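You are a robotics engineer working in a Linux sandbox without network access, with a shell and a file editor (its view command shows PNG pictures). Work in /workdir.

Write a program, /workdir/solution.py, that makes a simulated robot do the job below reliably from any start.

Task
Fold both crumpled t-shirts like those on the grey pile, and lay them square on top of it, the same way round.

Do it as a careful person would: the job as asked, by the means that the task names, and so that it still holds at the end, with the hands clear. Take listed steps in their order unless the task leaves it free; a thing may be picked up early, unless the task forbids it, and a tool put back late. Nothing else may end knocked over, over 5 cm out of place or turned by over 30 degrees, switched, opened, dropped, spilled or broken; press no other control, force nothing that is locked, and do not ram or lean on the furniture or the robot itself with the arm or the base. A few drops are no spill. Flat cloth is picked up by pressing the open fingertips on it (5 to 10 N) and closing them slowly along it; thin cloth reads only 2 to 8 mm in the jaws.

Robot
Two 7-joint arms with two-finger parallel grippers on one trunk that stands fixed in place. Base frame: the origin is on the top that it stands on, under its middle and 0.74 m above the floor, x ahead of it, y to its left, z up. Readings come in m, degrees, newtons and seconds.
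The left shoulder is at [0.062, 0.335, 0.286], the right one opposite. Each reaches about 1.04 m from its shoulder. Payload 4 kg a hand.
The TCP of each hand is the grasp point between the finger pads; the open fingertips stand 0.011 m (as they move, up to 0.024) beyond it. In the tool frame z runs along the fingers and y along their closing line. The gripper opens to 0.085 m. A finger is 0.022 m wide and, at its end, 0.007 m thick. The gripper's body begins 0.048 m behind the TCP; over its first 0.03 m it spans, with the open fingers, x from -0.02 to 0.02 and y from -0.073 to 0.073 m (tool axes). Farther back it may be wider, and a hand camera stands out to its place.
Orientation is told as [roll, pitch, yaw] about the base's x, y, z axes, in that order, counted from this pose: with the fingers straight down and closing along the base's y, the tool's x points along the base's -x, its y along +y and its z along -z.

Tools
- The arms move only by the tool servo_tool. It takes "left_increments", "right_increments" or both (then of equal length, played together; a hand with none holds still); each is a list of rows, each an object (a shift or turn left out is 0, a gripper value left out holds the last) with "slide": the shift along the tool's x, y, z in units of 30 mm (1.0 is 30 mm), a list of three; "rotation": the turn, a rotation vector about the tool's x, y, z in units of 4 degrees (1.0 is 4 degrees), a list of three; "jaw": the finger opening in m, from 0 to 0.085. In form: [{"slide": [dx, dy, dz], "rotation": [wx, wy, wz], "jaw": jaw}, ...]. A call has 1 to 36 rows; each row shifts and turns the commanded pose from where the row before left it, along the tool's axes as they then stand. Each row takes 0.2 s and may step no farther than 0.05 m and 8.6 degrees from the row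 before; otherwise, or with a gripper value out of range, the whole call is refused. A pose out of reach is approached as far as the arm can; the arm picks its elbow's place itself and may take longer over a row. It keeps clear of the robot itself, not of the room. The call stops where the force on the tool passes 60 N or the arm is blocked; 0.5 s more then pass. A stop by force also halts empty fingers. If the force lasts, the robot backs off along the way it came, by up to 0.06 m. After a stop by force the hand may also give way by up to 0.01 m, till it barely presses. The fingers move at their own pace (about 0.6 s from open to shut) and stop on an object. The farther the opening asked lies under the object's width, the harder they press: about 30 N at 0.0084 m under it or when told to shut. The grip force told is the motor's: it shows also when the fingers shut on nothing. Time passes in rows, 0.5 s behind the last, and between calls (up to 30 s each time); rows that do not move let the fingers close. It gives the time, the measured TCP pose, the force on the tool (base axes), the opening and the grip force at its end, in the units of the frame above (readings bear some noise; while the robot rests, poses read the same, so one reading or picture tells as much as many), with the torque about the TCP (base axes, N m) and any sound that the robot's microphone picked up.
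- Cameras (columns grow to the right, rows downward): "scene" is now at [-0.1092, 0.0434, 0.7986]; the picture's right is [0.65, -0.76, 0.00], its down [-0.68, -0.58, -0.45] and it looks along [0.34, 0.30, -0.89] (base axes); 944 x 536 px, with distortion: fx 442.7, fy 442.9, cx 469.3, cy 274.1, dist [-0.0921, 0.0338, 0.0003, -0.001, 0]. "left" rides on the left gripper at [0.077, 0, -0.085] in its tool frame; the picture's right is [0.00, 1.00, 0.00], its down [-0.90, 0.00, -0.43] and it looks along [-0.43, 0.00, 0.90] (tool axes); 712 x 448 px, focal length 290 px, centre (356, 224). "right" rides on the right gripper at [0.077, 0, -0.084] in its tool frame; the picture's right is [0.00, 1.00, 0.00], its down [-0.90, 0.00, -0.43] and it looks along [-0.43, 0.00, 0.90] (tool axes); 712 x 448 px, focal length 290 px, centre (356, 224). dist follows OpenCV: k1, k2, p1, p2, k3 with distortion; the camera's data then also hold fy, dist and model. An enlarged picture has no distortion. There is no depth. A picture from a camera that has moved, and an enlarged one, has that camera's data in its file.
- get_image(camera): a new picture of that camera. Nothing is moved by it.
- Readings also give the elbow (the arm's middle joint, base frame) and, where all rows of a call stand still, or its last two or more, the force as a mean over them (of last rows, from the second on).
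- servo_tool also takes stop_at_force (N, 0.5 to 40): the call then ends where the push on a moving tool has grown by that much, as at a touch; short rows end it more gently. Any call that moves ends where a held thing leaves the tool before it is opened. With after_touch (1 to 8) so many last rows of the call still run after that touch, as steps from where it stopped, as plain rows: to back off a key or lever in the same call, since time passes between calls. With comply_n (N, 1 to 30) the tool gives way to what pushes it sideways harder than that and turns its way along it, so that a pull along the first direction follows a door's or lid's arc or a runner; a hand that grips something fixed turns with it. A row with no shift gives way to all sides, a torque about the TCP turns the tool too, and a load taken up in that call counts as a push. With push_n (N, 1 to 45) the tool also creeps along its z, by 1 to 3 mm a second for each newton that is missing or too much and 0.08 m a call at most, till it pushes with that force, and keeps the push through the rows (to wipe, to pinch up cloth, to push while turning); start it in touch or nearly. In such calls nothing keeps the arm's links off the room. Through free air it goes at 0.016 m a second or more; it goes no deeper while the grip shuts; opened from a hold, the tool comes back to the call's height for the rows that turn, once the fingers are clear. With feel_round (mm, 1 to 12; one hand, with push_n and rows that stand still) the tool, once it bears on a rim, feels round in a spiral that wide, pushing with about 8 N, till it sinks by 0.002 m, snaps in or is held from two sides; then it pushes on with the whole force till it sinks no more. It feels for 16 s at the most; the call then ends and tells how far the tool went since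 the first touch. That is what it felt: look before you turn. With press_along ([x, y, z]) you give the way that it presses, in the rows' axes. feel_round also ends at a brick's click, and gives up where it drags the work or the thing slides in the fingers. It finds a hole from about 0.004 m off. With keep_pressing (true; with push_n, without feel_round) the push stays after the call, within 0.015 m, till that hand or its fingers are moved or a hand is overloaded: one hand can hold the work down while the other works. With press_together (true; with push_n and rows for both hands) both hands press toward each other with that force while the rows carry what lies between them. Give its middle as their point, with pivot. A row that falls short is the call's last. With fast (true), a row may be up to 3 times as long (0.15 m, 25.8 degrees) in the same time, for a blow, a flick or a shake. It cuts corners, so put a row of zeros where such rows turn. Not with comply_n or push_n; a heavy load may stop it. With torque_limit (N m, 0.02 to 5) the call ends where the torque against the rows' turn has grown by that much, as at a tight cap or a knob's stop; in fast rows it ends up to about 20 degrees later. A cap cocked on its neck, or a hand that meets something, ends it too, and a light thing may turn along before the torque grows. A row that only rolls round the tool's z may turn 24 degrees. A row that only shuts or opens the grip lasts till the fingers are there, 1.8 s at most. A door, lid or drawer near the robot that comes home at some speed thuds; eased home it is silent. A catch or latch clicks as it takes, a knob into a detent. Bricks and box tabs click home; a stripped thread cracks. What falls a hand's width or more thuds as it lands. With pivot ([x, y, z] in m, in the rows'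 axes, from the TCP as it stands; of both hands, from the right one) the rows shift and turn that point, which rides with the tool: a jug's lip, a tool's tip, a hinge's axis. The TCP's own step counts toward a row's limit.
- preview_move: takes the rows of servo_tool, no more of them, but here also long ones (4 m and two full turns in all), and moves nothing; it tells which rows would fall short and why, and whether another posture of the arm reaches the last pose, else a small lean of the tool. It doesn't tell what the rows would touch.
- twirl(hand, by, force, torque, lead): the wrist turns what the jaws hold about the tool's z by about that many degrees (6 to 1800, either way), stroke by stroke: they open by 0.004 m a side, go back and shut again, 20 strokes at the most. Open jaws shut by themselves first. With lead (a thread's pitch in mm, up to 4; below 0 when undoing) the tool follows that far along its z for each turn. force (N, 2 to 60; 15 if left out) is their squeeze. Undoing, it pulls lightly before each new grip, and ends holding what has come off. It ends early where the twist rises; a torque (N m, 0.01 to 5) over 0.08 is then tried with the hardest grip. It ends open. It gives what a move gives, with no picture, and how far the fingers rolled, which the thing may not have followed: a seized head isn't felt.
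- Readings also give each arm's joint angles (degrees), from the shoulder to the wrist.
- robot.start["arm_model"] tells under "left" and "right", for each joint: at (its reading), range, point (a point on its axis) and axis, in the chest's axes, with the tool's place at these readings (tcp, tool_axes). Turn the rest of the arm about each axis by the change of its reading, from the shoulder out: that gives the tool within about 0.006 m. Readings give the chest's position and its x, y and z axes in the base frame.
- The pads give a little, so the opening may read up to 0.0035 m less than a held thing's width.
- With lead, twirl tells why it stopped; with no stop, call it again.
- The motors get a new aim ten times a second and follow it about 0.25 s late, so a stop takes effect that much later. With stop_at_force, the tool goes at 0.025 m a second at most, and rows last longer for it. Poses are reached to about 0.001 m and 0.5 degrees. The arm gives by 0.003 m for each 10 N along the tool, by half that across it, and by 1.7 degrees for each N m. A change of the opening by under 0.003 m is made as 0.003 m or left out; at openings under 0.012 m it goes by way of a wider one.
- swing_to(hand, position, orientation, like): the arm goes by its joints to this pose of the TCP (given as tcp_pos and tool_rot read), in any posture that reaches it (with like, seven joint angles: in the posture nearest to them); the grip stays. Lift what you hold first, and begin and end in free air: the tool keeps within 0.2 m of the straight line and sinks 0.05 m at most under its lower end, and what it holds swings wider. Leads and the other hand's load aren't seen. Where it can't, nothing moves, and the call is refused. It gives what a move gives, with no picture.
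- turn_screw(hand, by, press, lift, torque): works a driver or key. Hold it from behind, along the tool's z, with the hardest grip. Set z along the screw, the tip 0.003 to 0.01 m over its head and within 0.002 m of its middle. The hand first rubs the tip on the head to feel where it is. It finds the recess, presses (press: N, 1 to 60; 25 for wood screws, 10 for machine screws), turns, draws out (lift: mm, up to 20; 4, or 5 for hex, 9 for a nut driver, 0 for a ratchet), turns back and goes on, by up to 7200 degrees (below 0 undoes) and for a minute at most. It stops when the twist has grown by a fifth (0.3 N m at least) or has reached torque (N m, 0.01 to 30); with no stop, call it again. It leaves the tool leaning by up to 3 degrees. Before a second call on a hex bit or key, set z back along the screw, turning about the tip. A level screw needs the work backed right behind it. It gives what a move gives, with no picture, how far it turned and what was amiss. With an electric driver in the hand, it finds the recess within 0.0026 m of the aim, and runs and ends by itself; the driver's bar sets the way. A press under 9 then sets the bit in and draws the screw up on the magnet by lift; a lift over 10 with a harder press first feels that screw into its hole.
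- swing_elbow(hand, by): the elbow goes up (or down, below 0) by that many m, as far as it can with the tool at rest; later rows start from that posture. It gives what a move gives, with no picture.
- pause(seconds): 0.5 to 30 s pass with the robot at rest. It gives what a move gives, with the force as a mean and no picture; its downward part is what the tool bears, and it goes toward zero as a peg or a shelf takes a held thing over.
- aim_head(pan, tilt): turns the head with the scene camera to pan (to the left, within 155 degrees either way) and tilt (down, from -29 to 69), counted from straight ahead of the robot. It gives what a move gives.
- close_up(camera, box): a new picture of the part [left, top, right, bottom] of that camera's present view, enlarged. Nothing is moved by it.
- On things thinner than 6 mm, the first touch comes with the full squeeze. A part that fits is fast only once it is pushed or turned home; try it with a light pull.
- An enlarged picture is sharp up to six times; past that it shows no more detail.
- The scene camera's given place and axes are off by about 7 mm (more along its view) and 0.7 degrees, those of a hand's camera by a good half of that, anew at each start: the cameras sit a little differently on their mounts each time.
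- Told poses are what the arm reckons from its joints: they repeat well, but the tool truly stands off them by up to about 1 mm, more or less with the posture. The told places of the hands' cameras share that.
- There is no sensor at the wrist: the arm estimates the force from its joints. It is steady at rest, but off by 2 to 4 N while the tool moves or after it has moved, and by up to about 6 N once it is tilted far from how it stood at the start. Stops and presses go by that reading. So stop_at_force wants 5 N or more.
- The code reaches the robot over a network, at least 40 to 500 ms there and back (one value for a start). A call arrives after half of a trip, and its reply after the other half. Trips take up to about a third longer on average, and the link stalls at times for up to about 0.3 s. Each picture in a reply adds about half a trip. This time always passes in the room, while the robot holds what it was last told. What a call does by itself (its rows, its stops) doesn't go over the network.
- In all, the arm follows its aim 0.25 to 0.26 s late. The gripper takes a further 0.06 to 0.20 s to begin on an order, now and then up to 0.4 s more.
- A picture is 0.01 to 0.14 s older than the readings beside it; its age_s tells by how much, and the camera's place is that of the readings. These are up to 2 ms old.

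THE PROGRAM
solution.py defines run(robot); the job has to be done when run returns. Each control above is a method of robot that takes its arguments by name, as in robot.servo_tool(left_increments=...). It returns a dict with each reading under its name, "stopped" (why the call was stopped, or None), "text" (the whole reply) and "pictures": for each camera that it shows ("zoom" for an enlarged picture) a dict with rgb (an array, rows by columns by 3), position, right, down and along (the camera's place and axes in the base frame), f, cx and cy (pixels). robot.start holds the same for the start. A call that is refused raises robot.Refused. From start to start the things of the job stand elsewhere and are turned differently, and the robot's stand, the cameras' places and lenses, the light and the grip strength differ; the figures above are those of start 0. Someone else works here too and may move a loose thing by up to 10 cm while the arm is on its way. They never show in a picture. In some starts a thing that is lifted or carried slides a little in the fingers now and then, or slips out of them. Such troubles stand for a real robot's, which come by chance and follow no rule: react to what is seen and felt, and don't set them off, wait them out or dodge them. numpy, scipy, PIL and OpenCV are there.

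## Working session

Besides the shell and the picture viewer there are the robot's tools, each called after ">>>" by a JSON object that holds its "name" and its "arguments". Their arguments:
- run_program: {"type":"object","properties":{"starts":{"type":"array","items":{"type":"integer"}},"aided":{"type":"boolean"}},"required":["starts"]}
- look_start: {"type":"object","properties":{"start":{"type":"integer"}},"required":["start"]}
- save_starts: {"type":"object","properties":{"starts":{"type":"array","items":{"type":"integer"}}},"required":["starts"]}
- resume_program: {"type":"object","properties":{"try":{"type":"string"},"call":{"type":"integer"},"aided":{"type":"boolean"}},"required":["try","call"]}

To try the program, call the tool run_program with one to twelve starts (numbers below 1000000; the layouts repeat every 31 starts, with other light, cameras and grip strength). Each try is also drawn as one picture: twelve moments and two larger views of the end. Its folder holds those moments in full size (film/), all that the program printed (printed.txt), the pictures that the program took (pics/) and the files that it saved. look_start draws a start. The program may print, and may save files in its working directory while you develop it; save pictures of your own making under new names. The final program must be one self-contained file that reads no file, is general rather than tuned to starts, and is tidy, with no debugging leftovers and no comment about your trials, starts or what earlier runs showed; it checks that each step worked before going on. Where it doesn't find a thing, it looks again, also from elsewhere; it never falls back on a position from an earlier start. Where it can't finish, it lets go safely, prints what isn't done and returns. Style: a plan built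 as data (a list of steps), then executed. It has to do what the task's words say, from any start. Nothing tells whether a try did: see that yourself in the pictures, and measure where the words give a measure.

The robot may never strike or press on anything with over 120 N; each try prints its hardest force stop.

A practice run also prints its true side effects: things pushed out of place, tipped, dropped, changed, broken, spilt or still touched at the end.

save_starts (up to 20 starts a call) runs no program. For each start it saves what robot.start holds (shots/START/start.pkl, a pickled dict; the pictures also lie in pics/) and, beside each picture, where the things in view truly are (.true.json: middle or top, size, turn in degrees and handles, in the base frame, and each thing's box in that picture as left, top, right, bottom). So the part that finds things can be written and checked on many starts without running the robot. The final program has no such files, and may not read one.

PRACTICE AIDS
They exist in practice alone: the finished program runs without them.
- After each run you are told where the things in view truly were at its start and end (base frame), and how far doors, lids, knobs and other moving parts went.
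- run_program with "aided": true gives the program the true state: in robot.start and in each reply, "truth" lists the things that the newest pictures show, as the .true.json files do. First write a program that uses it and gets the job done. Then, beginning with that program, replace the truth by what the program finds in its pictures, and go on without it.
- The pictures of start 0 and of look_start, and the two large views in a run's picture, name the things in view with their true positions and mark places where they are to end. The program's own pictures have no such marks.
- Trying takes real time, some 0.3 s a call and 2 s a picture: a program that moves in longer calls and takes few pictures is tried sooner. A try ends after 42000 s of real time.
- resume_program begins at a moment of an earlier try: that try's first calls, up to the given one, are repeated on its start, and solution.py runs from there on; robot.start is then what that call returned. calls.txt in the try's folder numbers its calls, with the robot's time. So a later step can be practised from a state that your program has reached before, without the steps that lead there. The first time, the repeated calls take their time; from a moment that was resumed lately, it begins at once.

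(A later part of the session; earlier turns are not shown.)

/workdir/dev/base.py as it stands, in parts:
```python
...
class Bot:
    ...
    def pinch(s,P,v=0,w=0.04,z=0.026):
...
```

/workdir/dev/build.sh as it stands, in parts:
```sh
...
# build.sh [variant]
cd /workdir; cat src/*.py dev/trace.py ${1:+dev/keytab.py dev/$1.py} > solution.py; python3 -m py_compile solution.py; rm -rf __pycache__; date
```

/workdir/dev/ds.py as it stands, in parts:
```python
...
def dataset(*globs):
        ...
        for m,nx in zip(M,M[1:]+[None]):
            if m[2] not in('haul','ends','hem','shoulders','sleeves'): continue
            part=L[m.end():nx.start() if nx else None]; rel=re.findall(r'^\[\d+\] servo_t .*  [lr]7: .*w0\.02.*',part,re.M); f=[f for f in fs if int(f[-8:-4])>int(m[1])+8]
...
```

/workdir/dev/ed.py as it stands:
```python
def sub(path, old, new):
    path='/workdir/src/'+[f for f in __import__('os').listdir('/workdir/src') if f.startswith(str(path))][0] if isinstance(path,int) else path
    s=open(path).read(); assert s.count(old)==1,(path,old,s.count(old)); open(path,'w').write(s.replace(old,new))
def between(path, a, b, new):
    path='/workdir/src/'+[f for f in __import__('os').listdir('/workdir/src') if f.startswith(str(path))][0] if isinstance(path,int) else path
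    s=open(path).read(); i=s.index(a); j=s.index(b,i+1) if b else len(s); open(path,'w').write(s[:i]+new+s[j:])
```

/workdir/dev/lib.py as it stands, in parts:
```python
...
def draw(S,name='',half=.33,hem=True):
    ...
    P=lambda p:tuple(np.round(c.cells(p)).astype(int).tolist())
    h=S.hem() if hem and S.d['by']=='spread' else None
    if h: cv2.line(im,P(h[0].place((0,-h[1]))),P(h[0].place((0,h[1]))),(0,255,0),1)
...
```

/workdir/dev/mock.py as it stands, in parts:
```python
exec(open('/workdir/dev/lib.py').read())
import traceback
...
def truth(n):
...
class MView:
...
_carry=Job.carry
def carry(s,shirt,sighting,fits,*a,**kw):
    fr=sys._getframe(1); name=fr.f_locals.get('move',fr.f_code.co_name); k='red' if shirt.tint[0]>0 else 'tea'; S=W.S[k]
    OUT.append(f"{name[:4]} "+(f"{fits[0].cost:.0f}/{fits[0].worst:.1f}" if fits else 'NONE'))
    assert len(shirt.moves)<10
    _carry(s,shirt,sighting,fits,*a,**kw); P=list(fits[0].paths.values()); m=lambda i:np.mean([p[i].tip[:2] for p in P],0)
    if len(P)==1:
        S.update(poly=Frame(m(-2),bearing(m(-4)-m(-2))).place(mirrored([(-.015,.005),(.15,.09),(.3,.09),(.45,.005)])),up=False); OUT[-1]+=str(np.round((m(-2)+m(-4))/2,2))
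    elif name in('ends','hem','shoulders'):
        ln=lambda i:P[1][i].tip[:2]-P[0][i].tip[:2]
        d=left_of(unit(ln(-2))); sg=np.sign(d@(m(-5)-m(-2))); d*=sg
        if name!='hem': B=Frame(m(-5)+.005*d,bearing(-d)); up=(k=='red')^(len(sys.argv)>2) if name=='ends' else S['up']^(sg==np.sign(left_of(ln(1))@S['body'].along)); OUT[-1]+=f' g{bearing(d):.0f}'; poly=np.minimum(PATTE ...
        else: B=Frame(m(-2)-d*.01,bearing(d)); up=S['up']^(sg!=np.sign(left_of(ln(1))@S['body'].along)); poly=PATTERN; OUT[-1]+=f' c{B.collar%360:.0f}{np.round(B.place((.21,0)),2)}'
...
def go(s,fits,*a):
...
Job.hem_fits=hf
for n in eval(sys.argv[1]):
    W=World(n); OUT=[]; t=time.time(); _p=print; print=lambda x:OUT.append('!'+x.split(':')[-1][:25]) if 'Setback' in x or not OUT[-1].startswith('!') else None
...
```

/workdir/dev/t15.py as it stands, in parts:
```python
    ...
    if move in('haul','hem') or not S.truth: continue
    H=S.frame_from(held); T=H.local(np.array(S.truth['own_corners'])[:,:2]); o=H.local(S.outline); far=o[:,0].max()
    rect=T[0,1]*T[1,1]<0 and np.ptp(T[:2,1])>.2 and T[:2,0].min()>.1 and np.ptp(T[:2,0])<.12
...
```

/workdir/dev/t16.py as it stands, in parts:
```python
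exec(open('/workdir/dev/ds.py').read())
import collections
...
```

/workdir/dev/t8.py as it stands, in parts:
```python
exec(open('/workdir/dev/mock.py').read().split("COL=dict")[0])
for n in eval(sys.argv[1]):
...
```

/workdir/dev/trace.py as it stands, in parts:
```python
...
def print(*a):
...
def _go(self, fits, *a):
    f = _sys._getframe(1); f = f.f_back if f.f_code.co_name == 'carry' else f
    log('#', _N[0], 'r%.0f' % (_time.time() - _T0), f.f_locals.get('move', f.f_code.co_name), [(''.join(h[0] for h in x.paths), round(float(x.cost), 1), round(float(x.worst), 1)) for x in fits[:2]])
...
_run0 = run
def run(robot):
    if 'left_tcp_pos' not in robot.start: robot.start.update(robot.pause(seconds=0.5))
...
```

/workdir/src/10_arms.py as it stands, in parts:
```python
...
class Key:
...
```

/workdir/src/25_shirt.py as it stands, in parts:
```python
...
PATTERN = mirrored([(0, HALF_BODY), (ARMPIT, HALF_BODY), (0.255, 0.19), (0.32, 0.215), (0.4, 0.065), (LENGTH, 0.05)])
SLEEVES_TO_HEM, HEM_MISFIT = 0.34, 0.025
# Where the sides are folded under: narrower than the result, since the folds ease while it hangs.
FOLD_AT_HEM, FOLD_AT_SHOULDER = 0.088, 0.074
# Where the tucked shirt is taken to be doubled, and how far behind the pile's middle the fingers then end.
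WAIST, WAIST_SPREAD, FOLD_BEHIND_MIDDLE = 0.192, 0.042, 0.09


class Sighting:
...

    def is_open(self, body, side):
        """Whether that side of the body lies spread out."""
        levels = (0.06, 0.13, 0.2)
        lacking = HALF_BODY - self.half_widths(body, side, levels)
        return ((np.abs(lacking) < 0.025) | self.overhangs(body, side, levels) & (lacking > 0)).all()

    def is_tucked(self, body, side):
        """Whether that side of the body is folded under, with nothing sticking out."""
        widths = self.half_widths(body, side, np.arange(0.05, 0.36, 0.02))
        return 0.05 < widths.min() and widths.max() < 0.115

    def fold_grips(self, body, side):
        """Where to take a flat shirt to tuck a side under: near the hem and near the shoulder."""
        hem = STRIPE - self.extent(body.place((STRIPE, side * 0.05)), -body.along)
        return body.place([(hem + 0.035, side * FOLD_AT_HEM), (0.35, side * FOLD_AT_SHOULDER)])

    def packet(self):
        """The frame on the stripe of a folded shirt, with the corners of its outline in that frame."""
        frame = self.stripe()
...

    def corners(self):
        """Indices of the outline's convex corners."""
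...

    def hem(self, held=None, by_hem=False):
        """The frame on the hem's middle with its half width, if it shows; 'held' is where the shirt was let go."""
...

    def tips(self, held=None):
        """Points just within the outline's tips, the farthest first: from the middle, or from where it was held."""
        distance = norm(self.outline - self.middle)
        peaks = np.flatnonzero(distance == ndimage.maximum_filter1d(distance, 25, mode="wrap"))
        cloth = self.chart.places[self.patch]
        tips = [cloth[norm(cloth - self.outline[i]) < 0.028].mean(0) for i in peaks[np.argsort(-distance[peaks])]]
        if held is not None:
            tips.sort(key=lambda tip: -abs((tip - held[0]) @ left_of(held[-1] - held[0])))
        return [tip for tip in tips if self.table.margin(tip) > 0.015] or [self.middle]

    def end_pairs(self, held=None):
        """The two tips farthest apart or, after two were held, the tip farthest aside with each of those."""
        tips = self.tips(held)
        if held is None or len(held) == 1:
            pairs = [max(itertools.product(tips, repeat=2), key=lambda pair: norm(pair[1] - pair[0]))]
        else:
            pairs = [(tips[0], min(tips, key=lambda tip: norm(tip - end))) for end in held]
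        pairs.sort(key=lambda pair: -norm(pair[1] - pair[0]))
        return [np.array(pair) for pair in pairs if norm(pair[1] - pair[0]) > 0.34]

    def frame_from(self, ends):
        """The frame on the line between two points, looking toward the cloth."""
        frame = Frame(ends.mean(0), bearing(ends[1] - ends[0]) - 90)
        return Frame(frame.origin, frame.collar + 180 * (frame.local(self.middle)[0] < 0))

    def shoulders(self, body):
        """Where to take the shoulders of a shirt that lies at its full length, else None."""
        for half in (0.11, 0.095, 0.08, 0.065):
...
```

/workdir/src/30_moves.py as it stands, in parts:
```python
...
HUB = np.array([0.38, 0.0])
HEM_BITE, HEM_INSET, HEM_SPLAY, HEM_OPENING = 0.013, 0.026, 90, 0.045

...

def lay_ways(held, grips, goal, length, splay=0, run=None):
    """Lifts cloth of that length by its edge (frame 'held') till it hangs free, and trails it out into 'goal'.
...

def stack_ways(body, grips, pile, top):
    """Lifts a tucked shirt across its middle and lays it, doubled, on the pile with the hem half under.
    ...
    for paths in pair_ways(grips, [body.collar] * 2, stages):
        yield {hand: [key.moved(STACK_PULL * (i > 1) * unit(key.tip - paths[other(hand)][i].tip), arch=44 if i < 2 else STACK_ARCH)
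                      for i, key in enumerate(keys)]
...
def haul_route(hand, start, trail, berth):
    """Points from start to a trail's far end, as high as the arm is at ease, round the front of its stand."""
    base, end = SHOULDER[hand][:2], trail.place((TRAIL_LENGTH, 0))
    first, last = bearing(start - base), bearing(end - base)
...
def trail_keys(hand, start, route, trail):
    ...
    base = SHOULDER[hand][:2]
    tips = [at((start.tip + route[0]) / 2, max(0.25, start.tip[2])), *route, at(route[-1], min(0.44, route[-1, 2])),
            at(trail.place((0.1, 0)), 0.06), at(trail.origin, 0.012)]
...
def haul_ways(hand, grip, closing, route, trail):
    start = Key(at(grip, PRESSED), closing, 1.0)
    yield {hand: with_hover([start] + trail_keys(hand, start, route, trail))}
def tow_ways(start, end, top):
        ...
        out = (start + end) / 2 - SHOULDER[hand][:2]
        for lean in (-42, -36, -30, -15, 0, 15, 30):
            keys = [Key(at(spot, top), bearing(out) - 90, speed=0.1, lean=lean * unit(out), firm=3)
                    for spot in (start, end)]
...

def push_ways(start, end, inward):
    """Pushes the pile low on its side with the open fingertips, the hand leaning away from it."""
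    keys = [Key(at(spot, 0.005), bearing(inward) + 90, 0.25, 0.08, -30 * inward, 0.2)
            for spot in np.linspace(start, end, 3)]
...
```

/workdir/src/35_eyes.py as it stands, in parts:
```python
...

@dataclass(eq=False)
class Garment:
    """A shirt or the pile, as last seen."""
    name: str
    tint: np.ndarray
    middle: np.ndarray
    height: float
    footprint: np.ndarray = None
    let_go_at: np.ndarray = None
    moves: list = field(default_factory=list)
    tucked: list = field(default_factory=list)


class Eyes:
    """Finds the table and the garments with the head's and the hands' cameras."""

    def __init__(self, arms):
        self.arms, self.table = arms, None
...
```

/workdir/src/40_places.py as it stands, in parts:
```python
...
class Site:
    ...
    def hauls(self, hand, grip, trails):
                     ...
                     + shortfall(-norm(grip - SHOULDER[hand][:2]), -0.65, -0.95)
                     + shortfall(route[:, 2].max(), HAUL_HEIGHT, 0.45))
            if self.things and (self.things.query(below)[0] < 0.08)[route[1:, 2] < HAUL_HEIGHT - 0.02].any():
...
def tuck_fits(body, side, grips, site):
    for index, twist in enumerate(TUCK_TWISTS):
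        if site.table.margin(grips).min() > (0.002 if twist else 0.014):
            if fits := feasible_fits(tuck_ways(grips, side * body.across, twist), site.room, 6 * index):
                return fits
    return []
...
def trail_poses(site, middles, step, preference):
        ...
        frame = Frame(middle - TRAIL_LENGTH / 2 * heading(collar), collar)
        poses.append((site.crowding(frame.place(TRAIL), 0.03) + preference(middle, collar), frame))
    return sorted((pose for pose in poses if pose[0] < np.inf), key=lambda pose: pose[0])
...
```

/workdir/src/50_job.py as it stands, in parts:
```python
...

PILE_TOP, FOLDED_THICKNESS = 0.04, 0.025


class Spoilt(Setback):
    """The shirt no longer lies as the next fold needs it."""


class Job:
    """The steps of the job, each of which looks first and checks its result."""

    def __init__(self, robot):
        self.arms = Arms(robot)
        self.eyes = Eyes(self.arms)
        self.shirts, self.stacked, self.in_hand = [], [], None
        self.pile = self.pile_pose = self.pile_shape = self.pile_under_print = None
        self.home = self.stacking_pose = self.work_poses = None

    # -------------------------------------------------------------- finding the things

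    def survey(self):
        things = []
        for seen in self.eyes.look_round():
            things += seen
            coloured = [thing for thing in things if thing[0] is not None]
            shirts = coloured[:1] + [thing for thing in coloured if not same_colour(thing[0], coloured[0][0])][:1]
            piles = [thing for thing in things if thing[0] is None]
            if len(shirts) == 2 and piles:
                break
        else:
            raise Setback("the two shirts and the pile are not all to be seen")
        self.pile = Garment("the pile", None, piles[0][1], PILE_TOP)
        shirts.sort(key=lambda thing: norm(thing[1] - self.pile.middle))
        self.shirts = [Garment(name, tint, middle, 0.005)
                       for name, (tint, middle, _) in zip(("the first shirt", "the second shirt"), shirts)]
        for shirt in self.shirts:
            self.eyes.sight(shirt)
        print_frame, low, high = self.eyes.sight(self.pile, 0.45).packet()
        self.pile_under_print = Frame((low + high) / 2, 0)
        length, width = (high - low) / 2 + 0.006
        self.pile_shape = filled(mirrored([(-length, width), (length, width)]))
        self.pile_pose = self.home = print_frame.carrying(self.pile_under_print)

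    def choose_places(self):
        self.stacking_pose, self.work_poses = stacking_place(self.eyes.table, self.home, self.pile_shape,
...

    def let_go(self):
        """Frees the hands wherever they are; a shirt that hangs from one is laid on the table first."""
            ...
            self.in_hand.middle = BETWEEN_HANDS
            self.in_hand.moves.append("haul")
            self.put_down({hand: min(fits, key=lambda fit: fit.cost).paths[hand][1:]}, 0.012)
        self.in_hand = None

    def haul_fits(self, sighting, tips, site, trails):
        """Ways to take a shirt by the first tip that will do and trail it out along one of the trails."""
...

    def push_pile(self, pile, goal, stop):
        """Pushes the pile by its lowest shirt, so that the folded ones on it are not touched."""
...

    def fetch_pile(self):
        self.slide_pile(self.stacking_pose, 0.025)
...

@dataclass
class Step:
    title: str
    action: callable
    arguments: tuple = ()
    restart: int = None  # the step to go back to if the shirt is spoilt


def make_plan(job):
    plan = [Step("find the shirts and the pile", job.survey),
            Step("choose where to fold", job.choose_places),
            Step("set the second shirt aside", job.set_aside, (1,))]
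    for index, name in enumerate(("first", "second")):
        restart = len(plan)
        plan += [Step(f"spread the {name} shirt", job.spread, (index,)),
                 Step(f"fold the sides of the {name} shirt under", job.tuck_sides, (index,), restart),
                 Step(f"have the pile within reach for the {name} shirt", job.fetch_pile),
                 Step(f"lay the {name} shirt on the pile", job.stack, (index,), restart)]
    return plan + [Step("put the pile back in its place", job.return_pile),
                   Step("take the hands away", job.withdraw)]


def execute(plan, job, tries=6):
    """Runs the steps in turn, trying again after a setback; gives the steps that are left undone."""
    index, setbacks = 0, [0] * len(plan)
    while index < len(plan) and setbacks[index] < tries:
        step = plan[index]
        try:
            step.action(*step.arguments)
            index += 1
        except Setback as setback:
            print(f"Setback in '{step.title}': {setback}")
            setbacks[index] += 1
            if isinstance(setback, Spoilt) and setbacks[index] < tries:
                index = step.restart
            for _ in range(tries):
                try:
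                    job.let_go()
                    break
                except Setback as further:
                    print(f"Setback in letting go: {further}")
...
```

```bash
cd /workdir && export OMP_NUM_THREADS=1 && cp -r src /tmp/src_032 && python3 - <<'E'
exec(open('dev/ed.py').read())
# ---- shirt
sub(25,"FOLD_AT_HEM, FOLD_AT_SHOULDER = 0.088, 0.074","FOLD_AT_HEM, FOLD_AT_SHOULDER = 0.084, 0.081")
between(25,"    def is_open(self","    def fold_grips",'''    def is_open(self, body, side):
        """Whether that side of the body lies spread out, up to its shoulder."""
        levels = (0.06, 0.13, 0.2)
        lacking = HALF_BODY - self.half_widths(body, side, levels)
        return (((np.abs(lacking) < 0.025) | self.overhangs(body, side, levels) & (lacking > 0)).all()
                and self.extent(body.place((STRIPE, side * FOLD_AT_SHOULDER)), body.along) > 0.125)

    def is_tucked(self, body, side):
        """Whether that side of the body is folded under, with nothing sticking out."""
        widths = self.half_widths(body, side, np.arange(0.05, 0.34, 0.02))
        return 0.055 < widths.min() and widths.max() < 0.11

    def fills(self, body):
        """Whether the cloth covers the body of a shirt in that frame, as far as it lies on the table."""
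        points = body.place(filled(mirrored([(0, 0.14), (0.33, 0.14)]), 0.01))
        return self.covers(points[self.table.margin(points) > 0]).mean() > 0.88

''')
between(25,"    def hem(self","    def tips(self",'''    def edge_opposite(self, held):
        """The corners of the edge that lies across from the two points held, if it is as wide as a hem."""
        frame = self.frame_from(held)
        for turn in (0, -7, 7, -14, 14):
            along, across = Frame(frame.origin, frame.collar + turn).local(self.outline).T
            widths = [np.ptp(across[along > along.max() - depth]) for depth in (0.045, 0.08, 0.105)]
            if 0.28 < widths[0] and widths[-1] < min(0.335, widths[0] + 0.025):
                return self.outline[[np.argmax(along + 0.8 * side * across - (along < along.max() - 0.07))
                                     for side in (-1, 1)]]
        return None

    def hem(self, held=None):
        """The frame on the hem's middle with its half width, if it shows; 'held' is where the shirt was let go."""
        def misfit(candidate):
            as_held = held is not None and norm(candidate[1][:, None] - held).min(1).max() < 0.08
            return candidate[0] + 0.015 * as_held

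        best = min(self.hem_candidates(), key=misfit, default=None)
        if best is not None and misfit(best) < HEM_MISFIT:
            ends = best[1]
        elif held is None or len(held) < 2 or (ends := self.edge_opposite(held)) is None:
            return None
        return self.frame_from(ends), norm(ends[1] - ends[0]) / 2

''')
between(25,"    def shoulders(self",None,'''    def sleeves(self, body, half_span):
        """The points well within the cloth and the table that lie nearest to a flat shirt's sleeves."""
        cloth = self.chart.places[ndimage.distance_transform_edt(self.patch) * self.chart.cell > 0.016]
        cloth = cloth[self.table.margin(cloth) > 0.018]
        return cloth[norm(cloth[:, None] - body.place(mirrored([(0.315, half_span)]))).argmin(0)]
''')
# ---- moves
between(30,"def lay_ways(","def stack_ways(",'''def lay_ways(held, grips, goal, descent, splay):
    """Lifts cloth by its edge (frame 'held') till it hangs free, and trails it out into 'goal'.

    The descent is rows of (distance before the end, height, speed); the closing lines point inward by the splay.
    """
    middle, top = np.mean(grips, 0), descent[0][1]
    stages = [(0.6 * middle + 0.4 * HUB, 0, 0.22, 0.25), (HUB, None, top, 0.25)]
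    stages += [(goal.place(held.local(middle) + (before, 0)), goal.collar - held.collar, z, speed)
               for before, z, speed in descent]
    return pair_ways(grips, held.collar - splay * np.sign(held.local(grips)[:, 1]), stages)


def hem_ways(held, half, goal):
    """Hangs a shirt by the corners of its hem and lays it flat."""
    descent = [(0.425, 0.478, 0.22), (0.425, 0.438, 0.04), (0.355, 0.378, 0.15), (0.107, 0.11, 0.22),
               (0.027, 0.03, 0.15), (0, 0.008, 0.1)]
    return lay_ways(held, held.place(mirrored([(HEM_BITE, half - HEM_INSET)])), goal, descent, 90)


def ends_ways(held, grips, goal, run):
    """Hangs a shirt by two ends and drags what hangs lowest out straight; what the run has no room for piles up."""
    spare = SLEEVES_TO_HEM - run
    descent = [(run + 0.13, 0.41, 0.22), (run + 0.08, 0.36, 0.1), (0.125 - spare, 0.11, 0.22), (0, 0.008, 0.15)]
    return [paths for splay in (0, 90) for paths in lay_ways(held, grips, goal, descent, splay)]


def tuck_ways(grips, outward, twist, height=0.14):
    """Lifts a shirt along a fold line till its side hangs, and lays it back over that side."""
    stages = [(np.mean(grips, 0) - outward * inward, 0, z, speed) for inward, z, speed in (
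        (0.35 * height, 0.7 * height, 0.15), (height, height + 0.015, 0.15), (0.93 * height, 0.78 * height, 0.12),
        (0.53 * height, 0.32 * height, 0.12), (0.03, 0.025, 0.1), (0.002, 0.013, 0.06))]
    return pair_ways(grips, [bearing(outward) + twist] * 2, stages)


''')
sub(30,"STACK_PULL * (i > 1) * unit(key.tip - paths[other(hand)][i].tip), arch=44 if i < 2 else STACK_ARCH)","0.007 * (i > 1) * unit(key.tip - paths[other(hand)][i].tip), arch=46)")
sub(30,"HEM_BITE, HEM_INSET, HEM_SPLAY, HEM_OPENING = 0.013, 0.026, 90, 0.045","HEM_BITE, HEM_INSET, HEM_OPENING = 0.013, 0.026, 0.045")
sub(30,"trail.place((TRAIL_LENGTH, 0))","trail.place((TRAIL_LENGTH + 0.08, 0))")
sub(30,"min(0.44, route[-1, 2])","min(0.52, route[-1, 2])")
# ---- places
sub(40,"+ shortfall(route[:, 2].max(), HAUL_HEIGHT, 0.45))","+ shortfall(route[:, 2].max(), HAUL_HEIGHT, 0.45) + shortfall(route[-1, 2], 0.52, 0.36))")
sub(40,"""    for index, twist in enumerate(TUCK_TWISTS):
        if site.table.margin(grips).min() > (0.002 if twist else 0.014):
            if fits := feasible_fits(tuck_ways(grips, side * body.across, twist), site.room, 6 * index):
""","""    for twist, margin, cost in ((0, 0.014, 0), (90, 0.002, 12)):
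        if site.table.margin(grips).min() > margin:
            if fits := feasible_fits(tuck_ways(grips, side * body.across, twist), site.room, cost):
""")
sub(40,"site.crowding(frame.place(TRAIL), 0.03)","site.crowding(frame.place(TRAIL), 0.01)")
E
python3 - <<'E'
exec(open('/workdir/dev/ds.py').read())
for name,move,held,S,nx in dataset('024*','031*','032*'):
    if move in('haul','hem') or not S.truth: continue
    T=np.array(S.truth['own_corners'])[:2,:2]; err=lambda e:norm(e[:,None]-T).min(0).max(); e=S.edge_opposite(held); h=S.hem(held)
    if e is not None: print(name,int(1e3*err(e)),int(1e3*err(h[0].place([(0,-h[1]),(0,h[1])]))),int(2e3*h[1]),end=' | ')
E
```

```text
024/12/147 17 17 259 | 024/14/177 22 22 296 | 024/17/55 11 6 302 | 024/17/175 12 12 298 | 024/20/49 9 9 299 | 024/21/64 284 11 296 | 024/21/178 12 12 293 | 024/23/51 15 18 283 | 024/23/192 6 6 296 | 024/8/49 28 28 308 | 024/8/65 11 8 300 | 024/8/204 13 13 304 | 031/0/70 3 6 296 | 031/0/227 6 6 298 | 031/1/67 7 9 289 | 031/1/195 5 5 304 | 031/1/229 7 7 305 | 031/1/307 4 4 305 | 031/1/451 7 7 306 | 031/12/67 10 7 284 | 031/12/194 10 10 308 | 031/19/51 7 7 300 | 031/19/188 6 6 300 | 031/19/383 18 18 277 | 031/19/447 8 8 309 | 031/21/50 11 11 297 | 031/21/212 9 9 295 | 031/21/296 23 15 297 | 031/23/307 8 8 304 | 031/23/462 10 10 299 | 031/23/596 26 12 304 | 032/0/68 5 5 296 | 032/0/189 10 10 298 | 032/0/225 21 21 274 | 032/1/117 6 6 304 | 032/13/52 21 19 284 | 032/13/85 48 48 255 | 032/13/118 7 7 309 | 032/13/201 17 17 290 | 032/19/67 2 6 300 | 032/19/172 7 7 311 | 032/23/51 15 15 292 | 032/23/176 8 4 301 | 032/24/51 13 13 298 | 032/24/215 19 17 301 | 032/28/91 9 9 305 | 032/28/199 20 18 292 | 032/30/109 24 24 293 | 032/5/70 10 12 304 | 032/6/53 15 15 289 | 032/7/57 2 2 284 | 032/7/151 6 6 296 | 032/7/215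 6 6 298 | 032/9/125 14 10 286 | 
```

```bash
cd /workdir && export OMP_NUM_THREADS=1 && python3 - <<'E'
exec(open('dev/ed.py').read())
between(25,"    def corners(self","    def tips(self",'''    def hem(self, held):
        """The frame on the edge across from the two points held, with its half width, if it is as wide as a hem."""
        frame = self.frame_from(held)
        for turn in (0, -7, 7, -14, 14):
            along, across = Frame(frame.origin, frame.collar + turn).local(self.outline).T
            widths = [np.ptp(across[along > along.max() - depth]) for depth in (0.045, 0.08, 0.105)]
            if 0.28 < widths[0] and widths[-1] < min(0.335, widths[0] + 0.025):
                along[along < along.max() - 0.07] = -np.inf
                corners = self.outline[[np.argmax(along + side * across) for side in (-1, 1)]]
                return self.frame_from(corners), norm(corners[1] - corners[0]) / 2
        return None

''')
sub(25,"SLEEVES_TO_HEM, HEM_MISFIT = 0.34, 0.025","SLEEVES_TO_HEM = 0.34")
sub(25,"    def hem(self, held):",'''    def flaw_on(self, pile, shape):
        """What is amiss with a folded shirt on a pile of that shape, if anything."""
        stripe, local, half = self.stripe(), pile.local(self.outline), shape.max(0)
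        low, high = local.min(0), local.max(0)
        if stripe is None or pile.local(stripe.origin)[0] > 0 or abs(pile.local(stripe.origin)[1]) > TOLERANCE:
            return "does not show its front in the middle"
        if np.abs([high - half, low + half, high - low - 2 * half]).max() > TOLERANCE:
            return "does not match the pile's edges"
        filling = cv2.contourArea(np.float32(local)) / np.prod(high - low)
        if filling < 0.77 or abs(wrap(stripe.collar - pile.collar, 180)) > 10:
            return "does not lie square"
        return None

    def hem(self, held):''')
sub(25,"WAIST, WAIST_SPREAD, FOLD_BEHIND_MIDDLE = 0.192, 0.042, 0.09\n","WAIST, WAIST_SPREAD, FOLD_BEHIND_MIDDLE = 0.192, 0.042, 0.09\nTOLERANCE = 0.025  # of a folded shirt's size and edges\n")
between(35,"@dataclass(eq=False)","class Eyes",'''@dataclass(eq=False)
class Garment:
    """A shirt or the pile, as last seen and handled."""
    name: str
    tint: np.ndarray
    middle: np.ndarray
    height: float
    footprint: np.ndarray = None
    let_go_at: np.ndarray = None
    doubted_at: np.ndarray = None     # where it lay when it last seemed to have been moved
    pile_under_print: Frame = None    # where the pile stands, counted from this garment's print on its top
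    moves: list = field(default_factory=list)
    tucked: list = field(default_factory=list)
    misses: int = 0


''')
between(50,"class Spoilt","    def let_go(self",'''class Spoilt(Setback):
    """A shirt no longer lies as the next step needs it, and has to be spread anew."""

    def __init__(self, shirt, flaw):
        super().__init__(f"{shirt.name} {flaw}")
        self.shirt = shirt


class Job:
    """The steps of the job, each of which looks first and checks its result."""

    def __init__(self, robot):
        self.arms = Arms(robot)
        self.eyes = Eyes(self.arms)
        self.shirts, self.stacked, self.in_hand = [], [], None
        self.pile = self.pile_pose = self.pile_shape = None
        self.home = self.stacking_pose = self.work_poses = None

    # -------------------------------------------------------------- finding the things

    def survey(self):
        things = []
        for seen in self.eyes.look_round():
            things += seen
            coloured = [thing for thing in things if thing[0] is not None]
            shirts = coloured[:1] + [thing for thing in coloured if not same_colour(thing[0], coloured[0][0])][:1]
            piles = [thing for thing in things if thing[0] is None]
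            if len(shirts) == 2 and piles:
                break
        else:
            raise Setback("the two shirts and the pile are not all to be seen")
        self.pile = Garment("the pile", None, piles[0][1], PILE_TOP)
        shirts.sort(key=lambda thing: norm(thing[1] - self.pile.middle))
        self.shirts = [Garment(name, tint, middle, FLAT_HEIGHT) for name, (tint, middle, _) in zip(SHIRT_NAMES, shirts)]
        for shirt in self.shirts:
            self.eyes.sight(shirt)
        print_frame, low, high = self.eyes.sight(self.pile, 0.45).packet()
        self.pile.pile_under_print = Frame((low + high) / 2, 0)
        length, width = (high - low) / 2 + ROUNDED_EDGE
        self.pile_shape = filled(mirrored([(-length, width), (length, width)]))
        self.pile_pose = self.home = print_frame.carrying(self.pile.pile_under_print)

    def choose_places(self):
        self.stacking_pose, self.work_poses = stacking_place(self.eyes.table, self.home, self.pile_shape,
                                                             PILE_TOP + FOLDED_THICKNESS)

    def find_pile(self):
        """Takes the pile's pose from the print of the shirt on its top; gives the sighting."""
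        uppermost = ([self.pile] + self.stacked)[-1]
        sighting = self.eyes.sight(uppermost, 0.45)
        self.pile_pose = sighting.packet()[0].carrying(uppermost.pile_under_print)
        return sighting

    @property
    def top(self):
        return PILE_TOP + FOLDED_THICKNESS * len(self.stacked)

    def within_pile(self, points):
        """How far points lie within the pile's edges."""
        return (self.pile_shape.max(0) - np.abs(self.pile_pose.local(points))).min(-1)

    def site(self, but, reserved=()):
        """The table with all that lies on it, but for one garment."""
        things = [(shirt.footprint, 0.07) for shirt in self.shirts if shirt is not but and shirt not in self.stacked]
        if but is not self.pile:
            things.append((self.pile_pose.place(self.pile_shape), self.top + 0.01))
        return Site(self.eyes.table, things, reserved)

    # -------------------------------------------------------------- handling cloth

    def carry(self, move, shirt, sighting, fits):
        """Pinches the shirt, takes it along the first of the fits that will do, and lets it go."""
        arms, (opening, sweep) = self.arms, GRIPS[move]
        shirt.misses += 1
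        paths = arms.go_to_start(fits, opening)
        seen_again = shirt.doubted_at is not None and norm(shirt.middle - shirt.doubted_at) < 0.005
        if not (seen_again or all(self.eyes.still_there(hand, shirt, sighting) for hand in paths)):
            shirt.doubted_at = shirt.middle
            raise Setback(f"{shirt.name} seems to have been moved")
        self.in_hand = shirt
        if not arms.pinch({hand: keys[1] for hand, keys in paths.items()}, opening):
            raise Setback("the fingers did not catch the cloth")
        shirt.middle, shirt.let_go_at = np.mean([keys[i].tip[:2] for keys in paths.values() for i in (-2, -4)], 0), None
        self.put_down(move, {hand: keys[2:] for hand, keys in paths.items()}, sweep)

    def put_down(self, move, paths, sweep):
        """Takes the shirt in hand along the paths and lets go of it before their last key."""
        shirt = self.in_hand
        if len(paths) == 1:
            (hand, keys), = paths.items()
            self.arms.follow({hand: keys[:-4]})
            self.arms.raise_elbow(hand)
            paths = {hand: keys[-4:]}
        self.arms.follow({hand: keys[:-1] for hand, keys in paths.items()})
        self.arms.release({hand: keys[-2] for hand, keys in paths.items()}, shirt.middle, sweep)
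        self.in_hand, shirt.misses, shirt.height = None, 0, FLAT_HEIGHT
        shirt.let_go_at = np.array([keys[-2].tip[:2] for keys in paths.values()])
        shirt.moves.append(move)
        self.arms.follow({hand: keys[-1:] for hand, keys in paths.items()})

''')
sub(50,"PILE_TOP, FOLDED_THICKNESS = 0.04, 0.025\n",'''SHIRT_NAMES = ("the first shirt", "the second shirt")
PILE_TOP, FOLDED_THICKNESS, FLAT_HEIGHT, ROUNDED_EDGE = 0.04, 0.025, 0.005, 0.007
# For each kind of move: how wide the fingers take the cloth, and how far they draw aside in letting it go.
GRIPS = {"haul": (0.035, 0.012), "ends": (0.035, 0.012), "sleeves": (0.035, 0.012), "hem": (0.045, 0.035),
         "tuck": (0.03, 0.012), "stack": (0.055, 0.012)}
MOST_REFOLDS = 2
''')
sub(30,"HEM_BITE, HEM_INSET, HEM_OPENING = 0.013, 0.026, 0.045","HEM_BITE, HEM_INSET = 0.013, 0.026")
sub(50,'''            self.in_hand.moves.append("haul")
            self.put_down({hand: min(fits, key=lambda fit: fit.cost).paths[hand][1:]}, 0.012)''','''            self.put_down("haul", {hand: min(fits, key=lambda fit: fit.cost).paths[hand][1:]}, GRIPS["haul"][1])''')
between(50,"    def haul_fits(self","    def push_pile(",'''    def haul_fits(self, sighting, tip, site, trails, height=0.0):
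        """Ways to take a shirt by one point and trail it out along one of the trails."""
        closing = bearing(tip - sighting.middle)
        return easiest([(cost + twist / 45, haul_ways(hand, at(tip, height), closing + twist, route, trail))
                        for hand in HANDS for cost, route, trail in site.hauls(hand, tip, trails) for twist in (0, 90)],
                       Room(site.table.walls) if height else site.room, 60)

    def hauls(self, shirt, sighting, tips, site, trails):
        """The fits for hauling a shirt: by each of its tips that lies beside the pile, then from the pile's top."""
        for tip in tips + [sighting.middle]:
            if self.within_pile(tip) < -0.035:
                yield self.haul_fits(sighting, tip, site, trails)
        cloth = sighting.inner_cloth()
        spot = cloth[norm(cloth - self.pile_pose.place((0.05, -0.045))).argmin()]
        if self.within_pile(spot) > 0.015:
            yield self.haul_fits(sighting, spot, site, trails, max(self.top - 0.005 * shirt.misses, PILE_TOP))

    def ends_fits(self, grips, site, facing=None):
        """Ways to hang a shirt by two points and trail it out; the side that looks toward 'facing' comes up."""
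        held = Frame(grips.mean(0), wrap(bearing(grips[1] - grips[0]) + 90, 180) if facing is None else facing)

        def ways(goal, run):
            hem = Frame(goal.place((run - 0.04, 0)), goal.collar + 180)
            if (layings := ends_ways(held, grips, goal, run)) and any(
                    ease(feasible_fits(hem_ways(hem, HALF_BODY, body), site.room)) < 20 for _, body in self.work_poses):
                yield from layings

        return easiest([(cost + (goal.collar / 50) ** 2, ways(goal, run)) for cost, goal, run in unfolding_poses(site)],
                       site.room, 60)

    def hem_fits(self, hem, site):
        """Ways to hang a shirt by its hem and lay it flat where it can be folded."""
        return easiest([(cost, hem_ways(*hem, body)) for cost, body in self.work_poses], site.room)

    def make_best_move(self, shirt, sighting, moves):
        """Makes the first of the moves (name, fits) that the arms can make; a later one where that keeps failing."""
        possible = list(itertools.islice((move for move in moves if move[1]), 1 + shirt.misses // 2))
        if not possible:
            raise Setback(f"the arms find no way to take {shirt.name}")
        move, fits = possible[-1]
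        self.carry(move, shirt, sighting, fits)

    # -------------------------------------------------------------- the steps for a shirt

    def make_room(self, index):
        """Takes the shirt that is still to come out of the room that this one and the pile will need."""
        reserved = [min(self.work_poses, key=first)[1].place(FLAT_SHIRT),
                    BETWEEN_HANDS + grid((-0.2, -0.25), (0.2, 0.26), 0.05)]
        reserved += [Frame(spot, self.home.collar).place(self.pile_shape)
                     for spot in np.linspace(self.home.origin, self.stacking_pose.origin, 8)]
        for shirt in self.shirts[index + 1:]:
            for _ in range(4):
                sighting, site = self.eyes.sight(shirt), self.site(shirt, reserved)
                if site.taken.query(shirt.footprint)[0].min() > 0.02:
                    break
                hauls = self.hauls(shirt, sighting, sighting.tips(), site, trails_aside(site, shirt.middle))
                self.make_best_move(shirt, sighting, (("haul", fits) for fits in hauls))
            else:
                raise Setback(f"{shirt.name} is still in the way")

    def stack_fits(self, body, pile):
        return feasible_fits(stack_ways(body, waist_grips(body), pile, self.top), Room(self.eyes.table.walls))

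    def ready_to_fold(self, sighting, site):
        body = sighting.body()
        return (body is not None and all(sighting.is_open(body, side) for side in (-1, 1))
                and all(tuck_fits(body, side, sighting.fold_grips(body, side), site) for side in (-1, 1))
                and self.stack_fits(body, self.stacking_pose))

    def spreading_moves(self, shirt, sighting, site):
        """The moves that bring a shirt nearer to lying flat and face up, the most direct first.

        Hauled by one end, a shirt shows another; laid out by two ends, it shows a third, and in the end both
        sleeves. Laid out by those, it shows its hem, and by the hem it lies flat. The sleeves also turn it over.
        """
        done = [None] + shirt.moves
        held = None if done[-1] in ("tuck", "stack") else shirt.let_go_at
        last = None if held is None else done[-1]
        if last == "hem" and sighting.fills(body := sighting.frame_from(held)) and done[-6:].count("sleeves") < 3:
            facing = body.collar + 180 * sighting.shows_print()
            for half_span in (0.2, 0.15, 0.11):
                yield "sleeves", self.ends_fits(sighting.sleeves(body, half_span), site, facing)
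        hem = sighting.hem(held) if last in ("ends", "sleeves") else None
        if hem:
            yield "hem", self.hem_fits(hem, site)
        if done[-3:] != ["ends"] * 3:
            for grips in [sighting.tips_near(held)] if hem else sighting.end_pairs(held):
                yield "ends", self.ends_fits(grips, site)
        for fits in self.hauls(shirt, sighting, sighting.tips(held), site, trails_between_hands(site)):
            yield "haul", fits

    def spread(self, index):
        """Gets a shirt flat and face up between the hands."""
        shirt = self.shirts[index]
        shirt.tucked = []
        for _ in range(16):
            sighting, site = self.eyes.sight(shirt), self.site(shirt)
            if self.ready_to_fold(sighting, site):
                return
            self.make_best_move(shirt, sighting, self.spreading_moves(shirt, sighting, site))
        raise Setback(f"{shirt.name} does not come to lie flat")

    def tuck_sides(self, index):
        """Folds both sides with their sleeves under, first the one farther from the table's edge."""
        shirt = self.shirts[index]
        while True:
            sighting, site = self.eyes.sight(shirt), self.site(shirt)
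            body = sighting.body()
            sides = [side for side in (-1, 1) if side not in shirt.tucked]
            if not (body and all(sighting.is_tucked(body, side) for side in shirt.tucked)):
                raise Spoilt(shirt, "has a side that does not lie as it should")
            if not sides:
                return
            side = min(sides, key=lambda side: side * body.across @ site.table.normals[0])
            fits = tuck_fits(body, side, sighting.fold_grips(body, side), site)
            if not fits or shirt.misses > 2:
                raise Spoilt(shirt, "cannot be folded where it lies")
            self.carry("tuck", shirt, sighting, fits)
            shirt.tucked.append(side)

    def stack(self, index):
        """Doubles a tucked shirt onto the pile."""
        shirt = self.shirts[index]
        sighting = self.eyes.sight(shirt)
        body = sighting.body()
        if body is None or not all(sighting.is_tucked(body, side) for side in (-1, 1)):
            raise Spoilt(shirt, "has come unfolded")
        self.find_pile()
        fits = self.stack_fits(body, self.pile_pose)
        if not fits or shirt.misses > 2:
            raise Spoilt(shirt, "cannot be carried from where it lies")
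        self.carry("stack", shirt, sighting, fits)

    def inspect(self, index):
        """Checks the shirt on top of the pile; one that is not neat is folded anew."""
        shirt, pile = self.shirts[index], self.pile_pose
        self.stacked = self.shirts[:index]
        shirt.middle, shirt.height = pile.origin, self.top + 0.015
        sighting = self.eyes.sight(shirt, 0.45)
        if flaw := sighting.flaw_on(pile, self.pile_shape):
            if shirt.moves.count("stack") <= MOST_REFOLDS or sighting.stripe() is None:
                raise Spoilt(shirt, flaw)
            print(f"Not done well: {shirt.name} {flaw}")
        print_frame = sighting.packet()[0]
        shirt.pile_under_print = Frame(print_frame.local(pile.origin), pile.collar - print_frame.collar)
        self.stacked.append(shirt)

    def take_off(self, index):
        """Takes a shirt that is to be folded anew off the pile, and checks the one that lay under it."""
        shirt = self.shirts[index]
        if shirt.moves[-1:] == ["stack"]:
            sighting, site = self.eyes.sight(shirt), self.site(shirt)
            hauls = self.hauls(shirt, sighting, sighting.tips(), site, trails_between_hands(site))
            self.make_best_move(shirt, sighting, (("haul", fits) for fits in hauls))
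            if index > 0:
                self.inspect(index - 1)

    # -------------------------------------------------------------- the steps for the pile

    def tow_pile(self, stop):
        """Slides the bare pile by its top, pressing firmly enough that the lower shirt comes along."""
        ahead = 0.03 * unit(stop - self.pile_pose.origin)
        ways = tow_ways(self.pile_pose.origin + ahead, stop + ahead, PILE_TOP)
        fits = feasible_fits(ways, self.site(self.pile).room)
        (hand, (_, start, end, above)), = self.arms.go_to_start(fits, 0.06).items()
        self.arms.follow({hand: [start.moved(0.025 * UP, speed=0.2)]})
        self.arms.touch_down(hand, 0.04)
        pressed = (self.arms.tip(hand)[2] - 0.008 - PILE_TOP) * UP
        self.arms.follow({hand: [start.moved(pressed)] * 3 + [end.moved(pressed)] * 2 + [above]})

''')
between(50,"    def push_pile(","    def fetch_pile",'''    def push_pile(self, shift, height=0.005):
        """Pushes the pile by the side of one grey shirt, as nearly by that shift as the fingers keep their hold."""
        square = Frame(np.zeros(2), self.home.collar)
        way = square.local(shift)
        axis = np.abs(way).argmax()
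        way[1 - axis] = np.clip(way[1 - axis], -0.27 * abs(way[axis]), 0.27 * abs(way[axis]))
        inward = np.sign(way[axis]) * (square.along, square.across)[axis]
        start = self.pile_pose.origin - inward * (self.pile_shape[:, axis].max() + 0.006)
        fits = feasible_fits(push_ways(start, start + square.place(way), inward, height), self.site(self.pile).room)
        paths = self.arms.go_to_start(fits, WIDE_OPEN)
        self.arms.follow({hand: keys[1:] for hand, keys in paths.items()})

    def lag(self, sighting):
        """How far the lower grey shirt shows beside the upper one."""
        local = self.pile_pose.local(sighting.outline)
        return self.pile_pose.place(local.min(0) + local.max(0)) - self.pile_pose.origin

    def slide_pile(self, goal, tolerance):
        for _ in range(8):
            sighting = self.find_pile()
            if not self.stacked and norm(lag := self.lag(sighting)) > 0.018:
                self.push_pile(lag, PILE_TOP - 0.008)
            elif norm(self.pile_pose.origin - goal.origin) < tolerance:
                return
            else:
                stop = next_stop(self.pile_pose, goal.origin, self.pile_shape, self.eyes.table, 0.25)
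                if self.stacked:
                    self.push_pile(stop - self.pile_pose.origin)
                else:
                    self.tow_pile(stop)
        raise Setback("the pile does not slide to its place")

''')
between(50,"@dataclass\nclass Step","def run(",'''@dataclass
class Step:
    title: str
    action: callable
    arguments: tuple = ()


def make_plan(job):
    plan = [Step("find the shirts and the pile", job.survey),
            Step("choose where to fold", job.choose_places)]
    for index, name in enumerate(SHIRT_NAMES):
        plan += [Step(f"make room for {name}", job.make_room, (index,)),
                 Step(f"have {name} on the table", job.take_off, (index,)),
                 Step(f"spread {name}", job.spread, (index,)),
                 Step(f"fold the sides of {name} under", job.tuck_sides, (index,)),
                 Step(f"have the pile within reach for {name}", job.fetch_pile),
                 Step(f"lay {name} on the pile", job.stack, (index,)),
                 Step(f"check {name} on the pile", job.inspect, (index,))]
    return plan + [Step("put the pile back in its place", job.return_pile),
                   Step("take the hands away", job.withdraw)]


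def execute(plan, job, tries=8):
    """Runs the steps in turn, trying again after a setback; gives the steps that are left undone."""
    index, setbacks = 0, [0] * len(plan)
    while index < len(plan) and setbacks[index] < tries:
        step = plan[index]
        try:
            step.action(*step.arguments)
            index += 1
        except Setback as setback:
            print(f"Setback in '{step.title}': {setback}")
            setbacks[index] += 1
            if isinstance(setback, Spoilt) and setbacks[index] < tries:
                index = [step.arguments for step in plan].index((job.shirts.index(setback.shirt),))
            for _ in range(tries):
                try:
                    job.let_go()
                    break
                except Setback as further:
                    print(f"Setback in letting go: {further}")
    return plan[index:]


''')
between(25,"    def tips(self","    def frame_from",'''    def tips(self, held=None):
        """Points just within the outline's tips, the farthest first: from the middle, or from where it was held."""
        distance = norm(self.outline - self.middle)
        peaks = np.flatnonzero(distance == ndimage.maximum_filter1d(distance, 25, mode="wrap"))
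        cloth = self.chart.places[self.patch]
        tips = [cloth[norm(cloth - self.outline[i]) < 0.028].mean(0) for i in peaks[np.argsort(-distance[peaks])]]
        if held is not None and len(held) == 1:
            tips.sort(key=lambda tip: -norm(tip - held[0]))
        elif held is not None:
            tips.sort(key=lambda tip: -abs((tip - held[0]) @ left_of(held[1] - held[0])))
        return [tip for tip in tips if self.table.margin(tip) > 0.015] or [self.middle]

    def tips_near(self, points):
        tips = np.array(self.tips())
        return tips[norm(tips[:, None] - points).argmin(0)]

    def end_pairs(self, held=None):
        """The two tips farthest apart or, after two were held, the tip farthest aside with each of those."""
        tips = self.tips(held)
        if held is None or len(held) == 1:
            pairs = [max(itertools.product(tips, repeat=2), key=lambda pair: norm(pair[1] - pair[0]))]
        else:
            pairs = [(tips[0], end) for end in self.tips_near(held)]
        pairs.sort(key=lambda pair: -norm(pair[1] - pair[0]))
        return [np.array(pair) for pair in pairs if norm(pair[1] - pair[0]) > 0.34]

''')
between(25,"    def sleeves(self",None,'''    def inner_cloth(self):
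        """Points well within the cloth and the table."""
        cloth = self.chart.places[ndimage.distance_transform_edt(self.patch) * self.chart.cell > 0.016]
        return np.vstack([cloth[self.table.margin(cloth) > 0.018], self.middle])

    def sleeves(self, body, half_span):
        """Where to take a flat shirt by its sleeves."""
        cloth = self.inner_cloth()
        return cloth[norm(cloth[:, None] - body.place(mirrored([(0.315, half_span)]))).argmin(0)]
''')
sub(30,"start = Key(at(grip, PRESSED), closing, 1.0)","start = Key(grip + PRESSED * UP, closing, 1.0)")
sub(30,"(-42, -36, -30, -15, 0, 15, 30)","(-48, -42, -36, -30, -15, 0, 15, 30)")
sub(30,"speed=0.1, lean=lean * unit(out)","speed=0.06, lean=lean * unit(out)")
sub(30,"def push_ways(start, end, inward):","def push_ways(start, end, inward, height):")
sub(30,"Key(at(spot, 0.005), bearing(inward)","Key(at(spot, height), bearing(inward)")
sub(30,"Pushes the pile low on its side","Pushes the pile on its side")
# dev
sub('dev/trace.py',"f = _sys._getframe(1); f = f.f_back if f.f_code.co_name == 'carry' else f","f = _sys._getframe(1)")
sub('dev/lib.py',"h=S.hem() if hem and S.d['by']=='spread' else None","h=None")
between('dev/mock.py',"def carry(s,","    OUT.append(f\"{name[:4]}","""def carry(s,name,shirt,sighting,fits):
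    fr=sys._getframe(1); k='red' if shirt.tint[0]>0 else 'tea'; S=W.S[k]
""")
sub('dev/mock.py',"_carry(s,shirt,sighting,fits,*a,**kw)","_carry(s,name,shirt,sighting,fits)")
sub('dev/mock.py',"'shoulders'","'sleeves'")
sub('dev/mock.py',"B=Frame(m(-5)+.005*d","B=Frame(m(-5)-.17*d")
sub('dev/mock.py',"norm(m(-5)-m(-2))+.03","norm(m(-5)-m(-2))-.145")
sub('dev/mock.py',"assert len(shirt.moves)<10","assert len(shirt.moves)<12")
E
(python3 dev/mock.py 0,5,7 > /tmp/m1 2>&1 & python3 dev/mock.py 6,13,30 > /tmp/m2 2>&1; wait; cat /tmp/m1 /tmp/m2)
```

```text
0 246s 268 haul 7/0.7[-0.22  0.62] | haul 2/0.7[0.33 0.08] | ends 3/0.3 g0 | hem 3/0.7 c105[0.28 0.03] | slee 5/0.7 g1 | hem 3/0.8 c105[0.28 0.03] | tuck 1/0.1 | tuck 0/0.0 | tow l0/0.0 | stac 7/0.5[0.33 0.47] | haul 17/0.7[0.3  0.08] | pus l2/0.5 | pus l3/0.5 END
5 118s 258 haul 6/0.4[0.29 0.69] | haul 2/0.2[0.35 0.07] | ends 2/0.2 g-30 | hem 2/0.6 c135[0.34 0.15] | slee 10/0.9 g-90 | hem 3/0.6 c135[0.34 0.15] | tuck 1/0.1 | tow l0/0.4 | tow l0/0.0 | stac 6/0.2[0.64 0.38] | haul 2/0.2[0.34 0.12] | stac 7/0.3[0.64 0.38] | pus l0/0.3 | pus l0/0.0 END
7 90s 22 ! there is no room to fold FAIL
6 171s 184 haul 15/0.7[-0.19  0.69] | haul 5/0.6[0.21 0.08] | ends 8/0.2 g-0 | hem 4/0.6 c90[0.24 0.03] | slee 9/0.7 g-0 | hem 4/0.7 c90[0.24 0.03] | slee 7/0.6 g2 | ends 11/0.6 g0 | hem 4/0.7 | LOOP FAIL
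13 272s 264 haul 16/0.7[-0.13  0.69] | haul 4/0.5[0.25 0.08] | ends 6/0.2 g-0 | hem 4/0.7 c90[0.28 0.09] | slee 7/0.8 g2 | hem 5/0.9 c90[0.28 0.09] | tuck 2/0.3 | tuck 0/0.1 | tow l0/0.0 | stac 12/0.7[0.28 0.52] | haul 6/0.8[0.3  0.14] | ends 5/0.2 g0 | stac 11/0.7[0.28 0.52] | pus r4/0.9 | pus l7/0.5 END
30 114s 238 haul 4/0.5[ 0.29 -0.16] | ends 4/0.3 g0 | hem 4/0.4 c270[ 0.3  -0.12] | slee 13/0.8 g-47 | hem 8/0.7 c255[ 0.3  -0.15] | tuck 3/0.5 | tuck 1/0.1 | tow l0/0.0 | stac 9/0.3[0.33 0.25] | haul 4/0.6[ 0.22 -0.16] | ends 5/0.7 g0 | hem 4/0.5 c270[ 0.3  -0.12] | tuck 3/0.4 | tuck 0/0.1 | stac 10/0.4[0.33 0.25] | pus l0/0.1 END
```

```bash
cd /workdir && export OMP_NUM_THREADS=1 && cat >> /tmp/dbg.py <<'E'
E
python3 - <<'E'
s=open('/workdir/dev/mock.py').read()
s=s.replace("for n in eval(sys.argv[1]):","""_rf=Job.ready_to_fold
def rf(s,S,site):
    r=_rf(s,S,site); B=S.body()
    if B and not r: OUT.append(f"NR open{[int(S.is_open(B,d)) for d in(-1,1)]} tuck{[len(tuck_fits(B,d,S.fold_grips(B,d),site)) for d in(-1,1)]} w{[S.half_widths(B,d,(.06,.13,.2)) for d in(-1,1)]} st{len(s.stack_fits(B,s.stacking_pose))} c{B.collar:.0f}")
    return r
Job.ready_to_fold=rf
for n in eval(sys.argv[1]):""")
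open('/workdir/dev/mock.py','w').write(s)
E
(python3 dev/mock.py 6, > /tmp/m1 2>&1 & python3 dev/t8.py 7,6,13,0 > /tmp/m2 2>&1; wait; cat /tmp/m1 /tmp/m2)
```

```text
6 165s 184 haul 15/0.7[-0.19  0.69] | haul 5/0.6[0.21 0.08] | ends 8/0.2 g-0 | hem 4/0.6 c90[0.24 0.03] | slee 9/0.7 g-0 | hem 4/0.7 c90[0.24 0.03] | NR open[1, 1] tuck[1, 1] w[array([0.152, 0.151, 0.151]), array([0.157, 0.158, 0.158])] st0 c90 | slee 7/0.6 g2 | ends 11/0.6 g0 | hem 4/0.7 | LOOP FAIL
7 NONE
6 32s [0.265 0.525] in 0.09 14/0.9 2 0:c90[0.24 0.06] 1:c90[0.24 0.03]
13 34s [0.28  0.525] in 0.13 11/0.7 9 0:c90[0.28 0.09] 1:c90[0.29 0.12] 1:c90[0.26 0.06] 2:c90[0.26 0.03]
0 33s [0.33  0.475] in 0.13 7/0.5 10 0:c105[0.28 0.03] 0:c105[0.29 0.  ] 0:c105[0.29 0.09] 1:c90[0.26 0.03]
```

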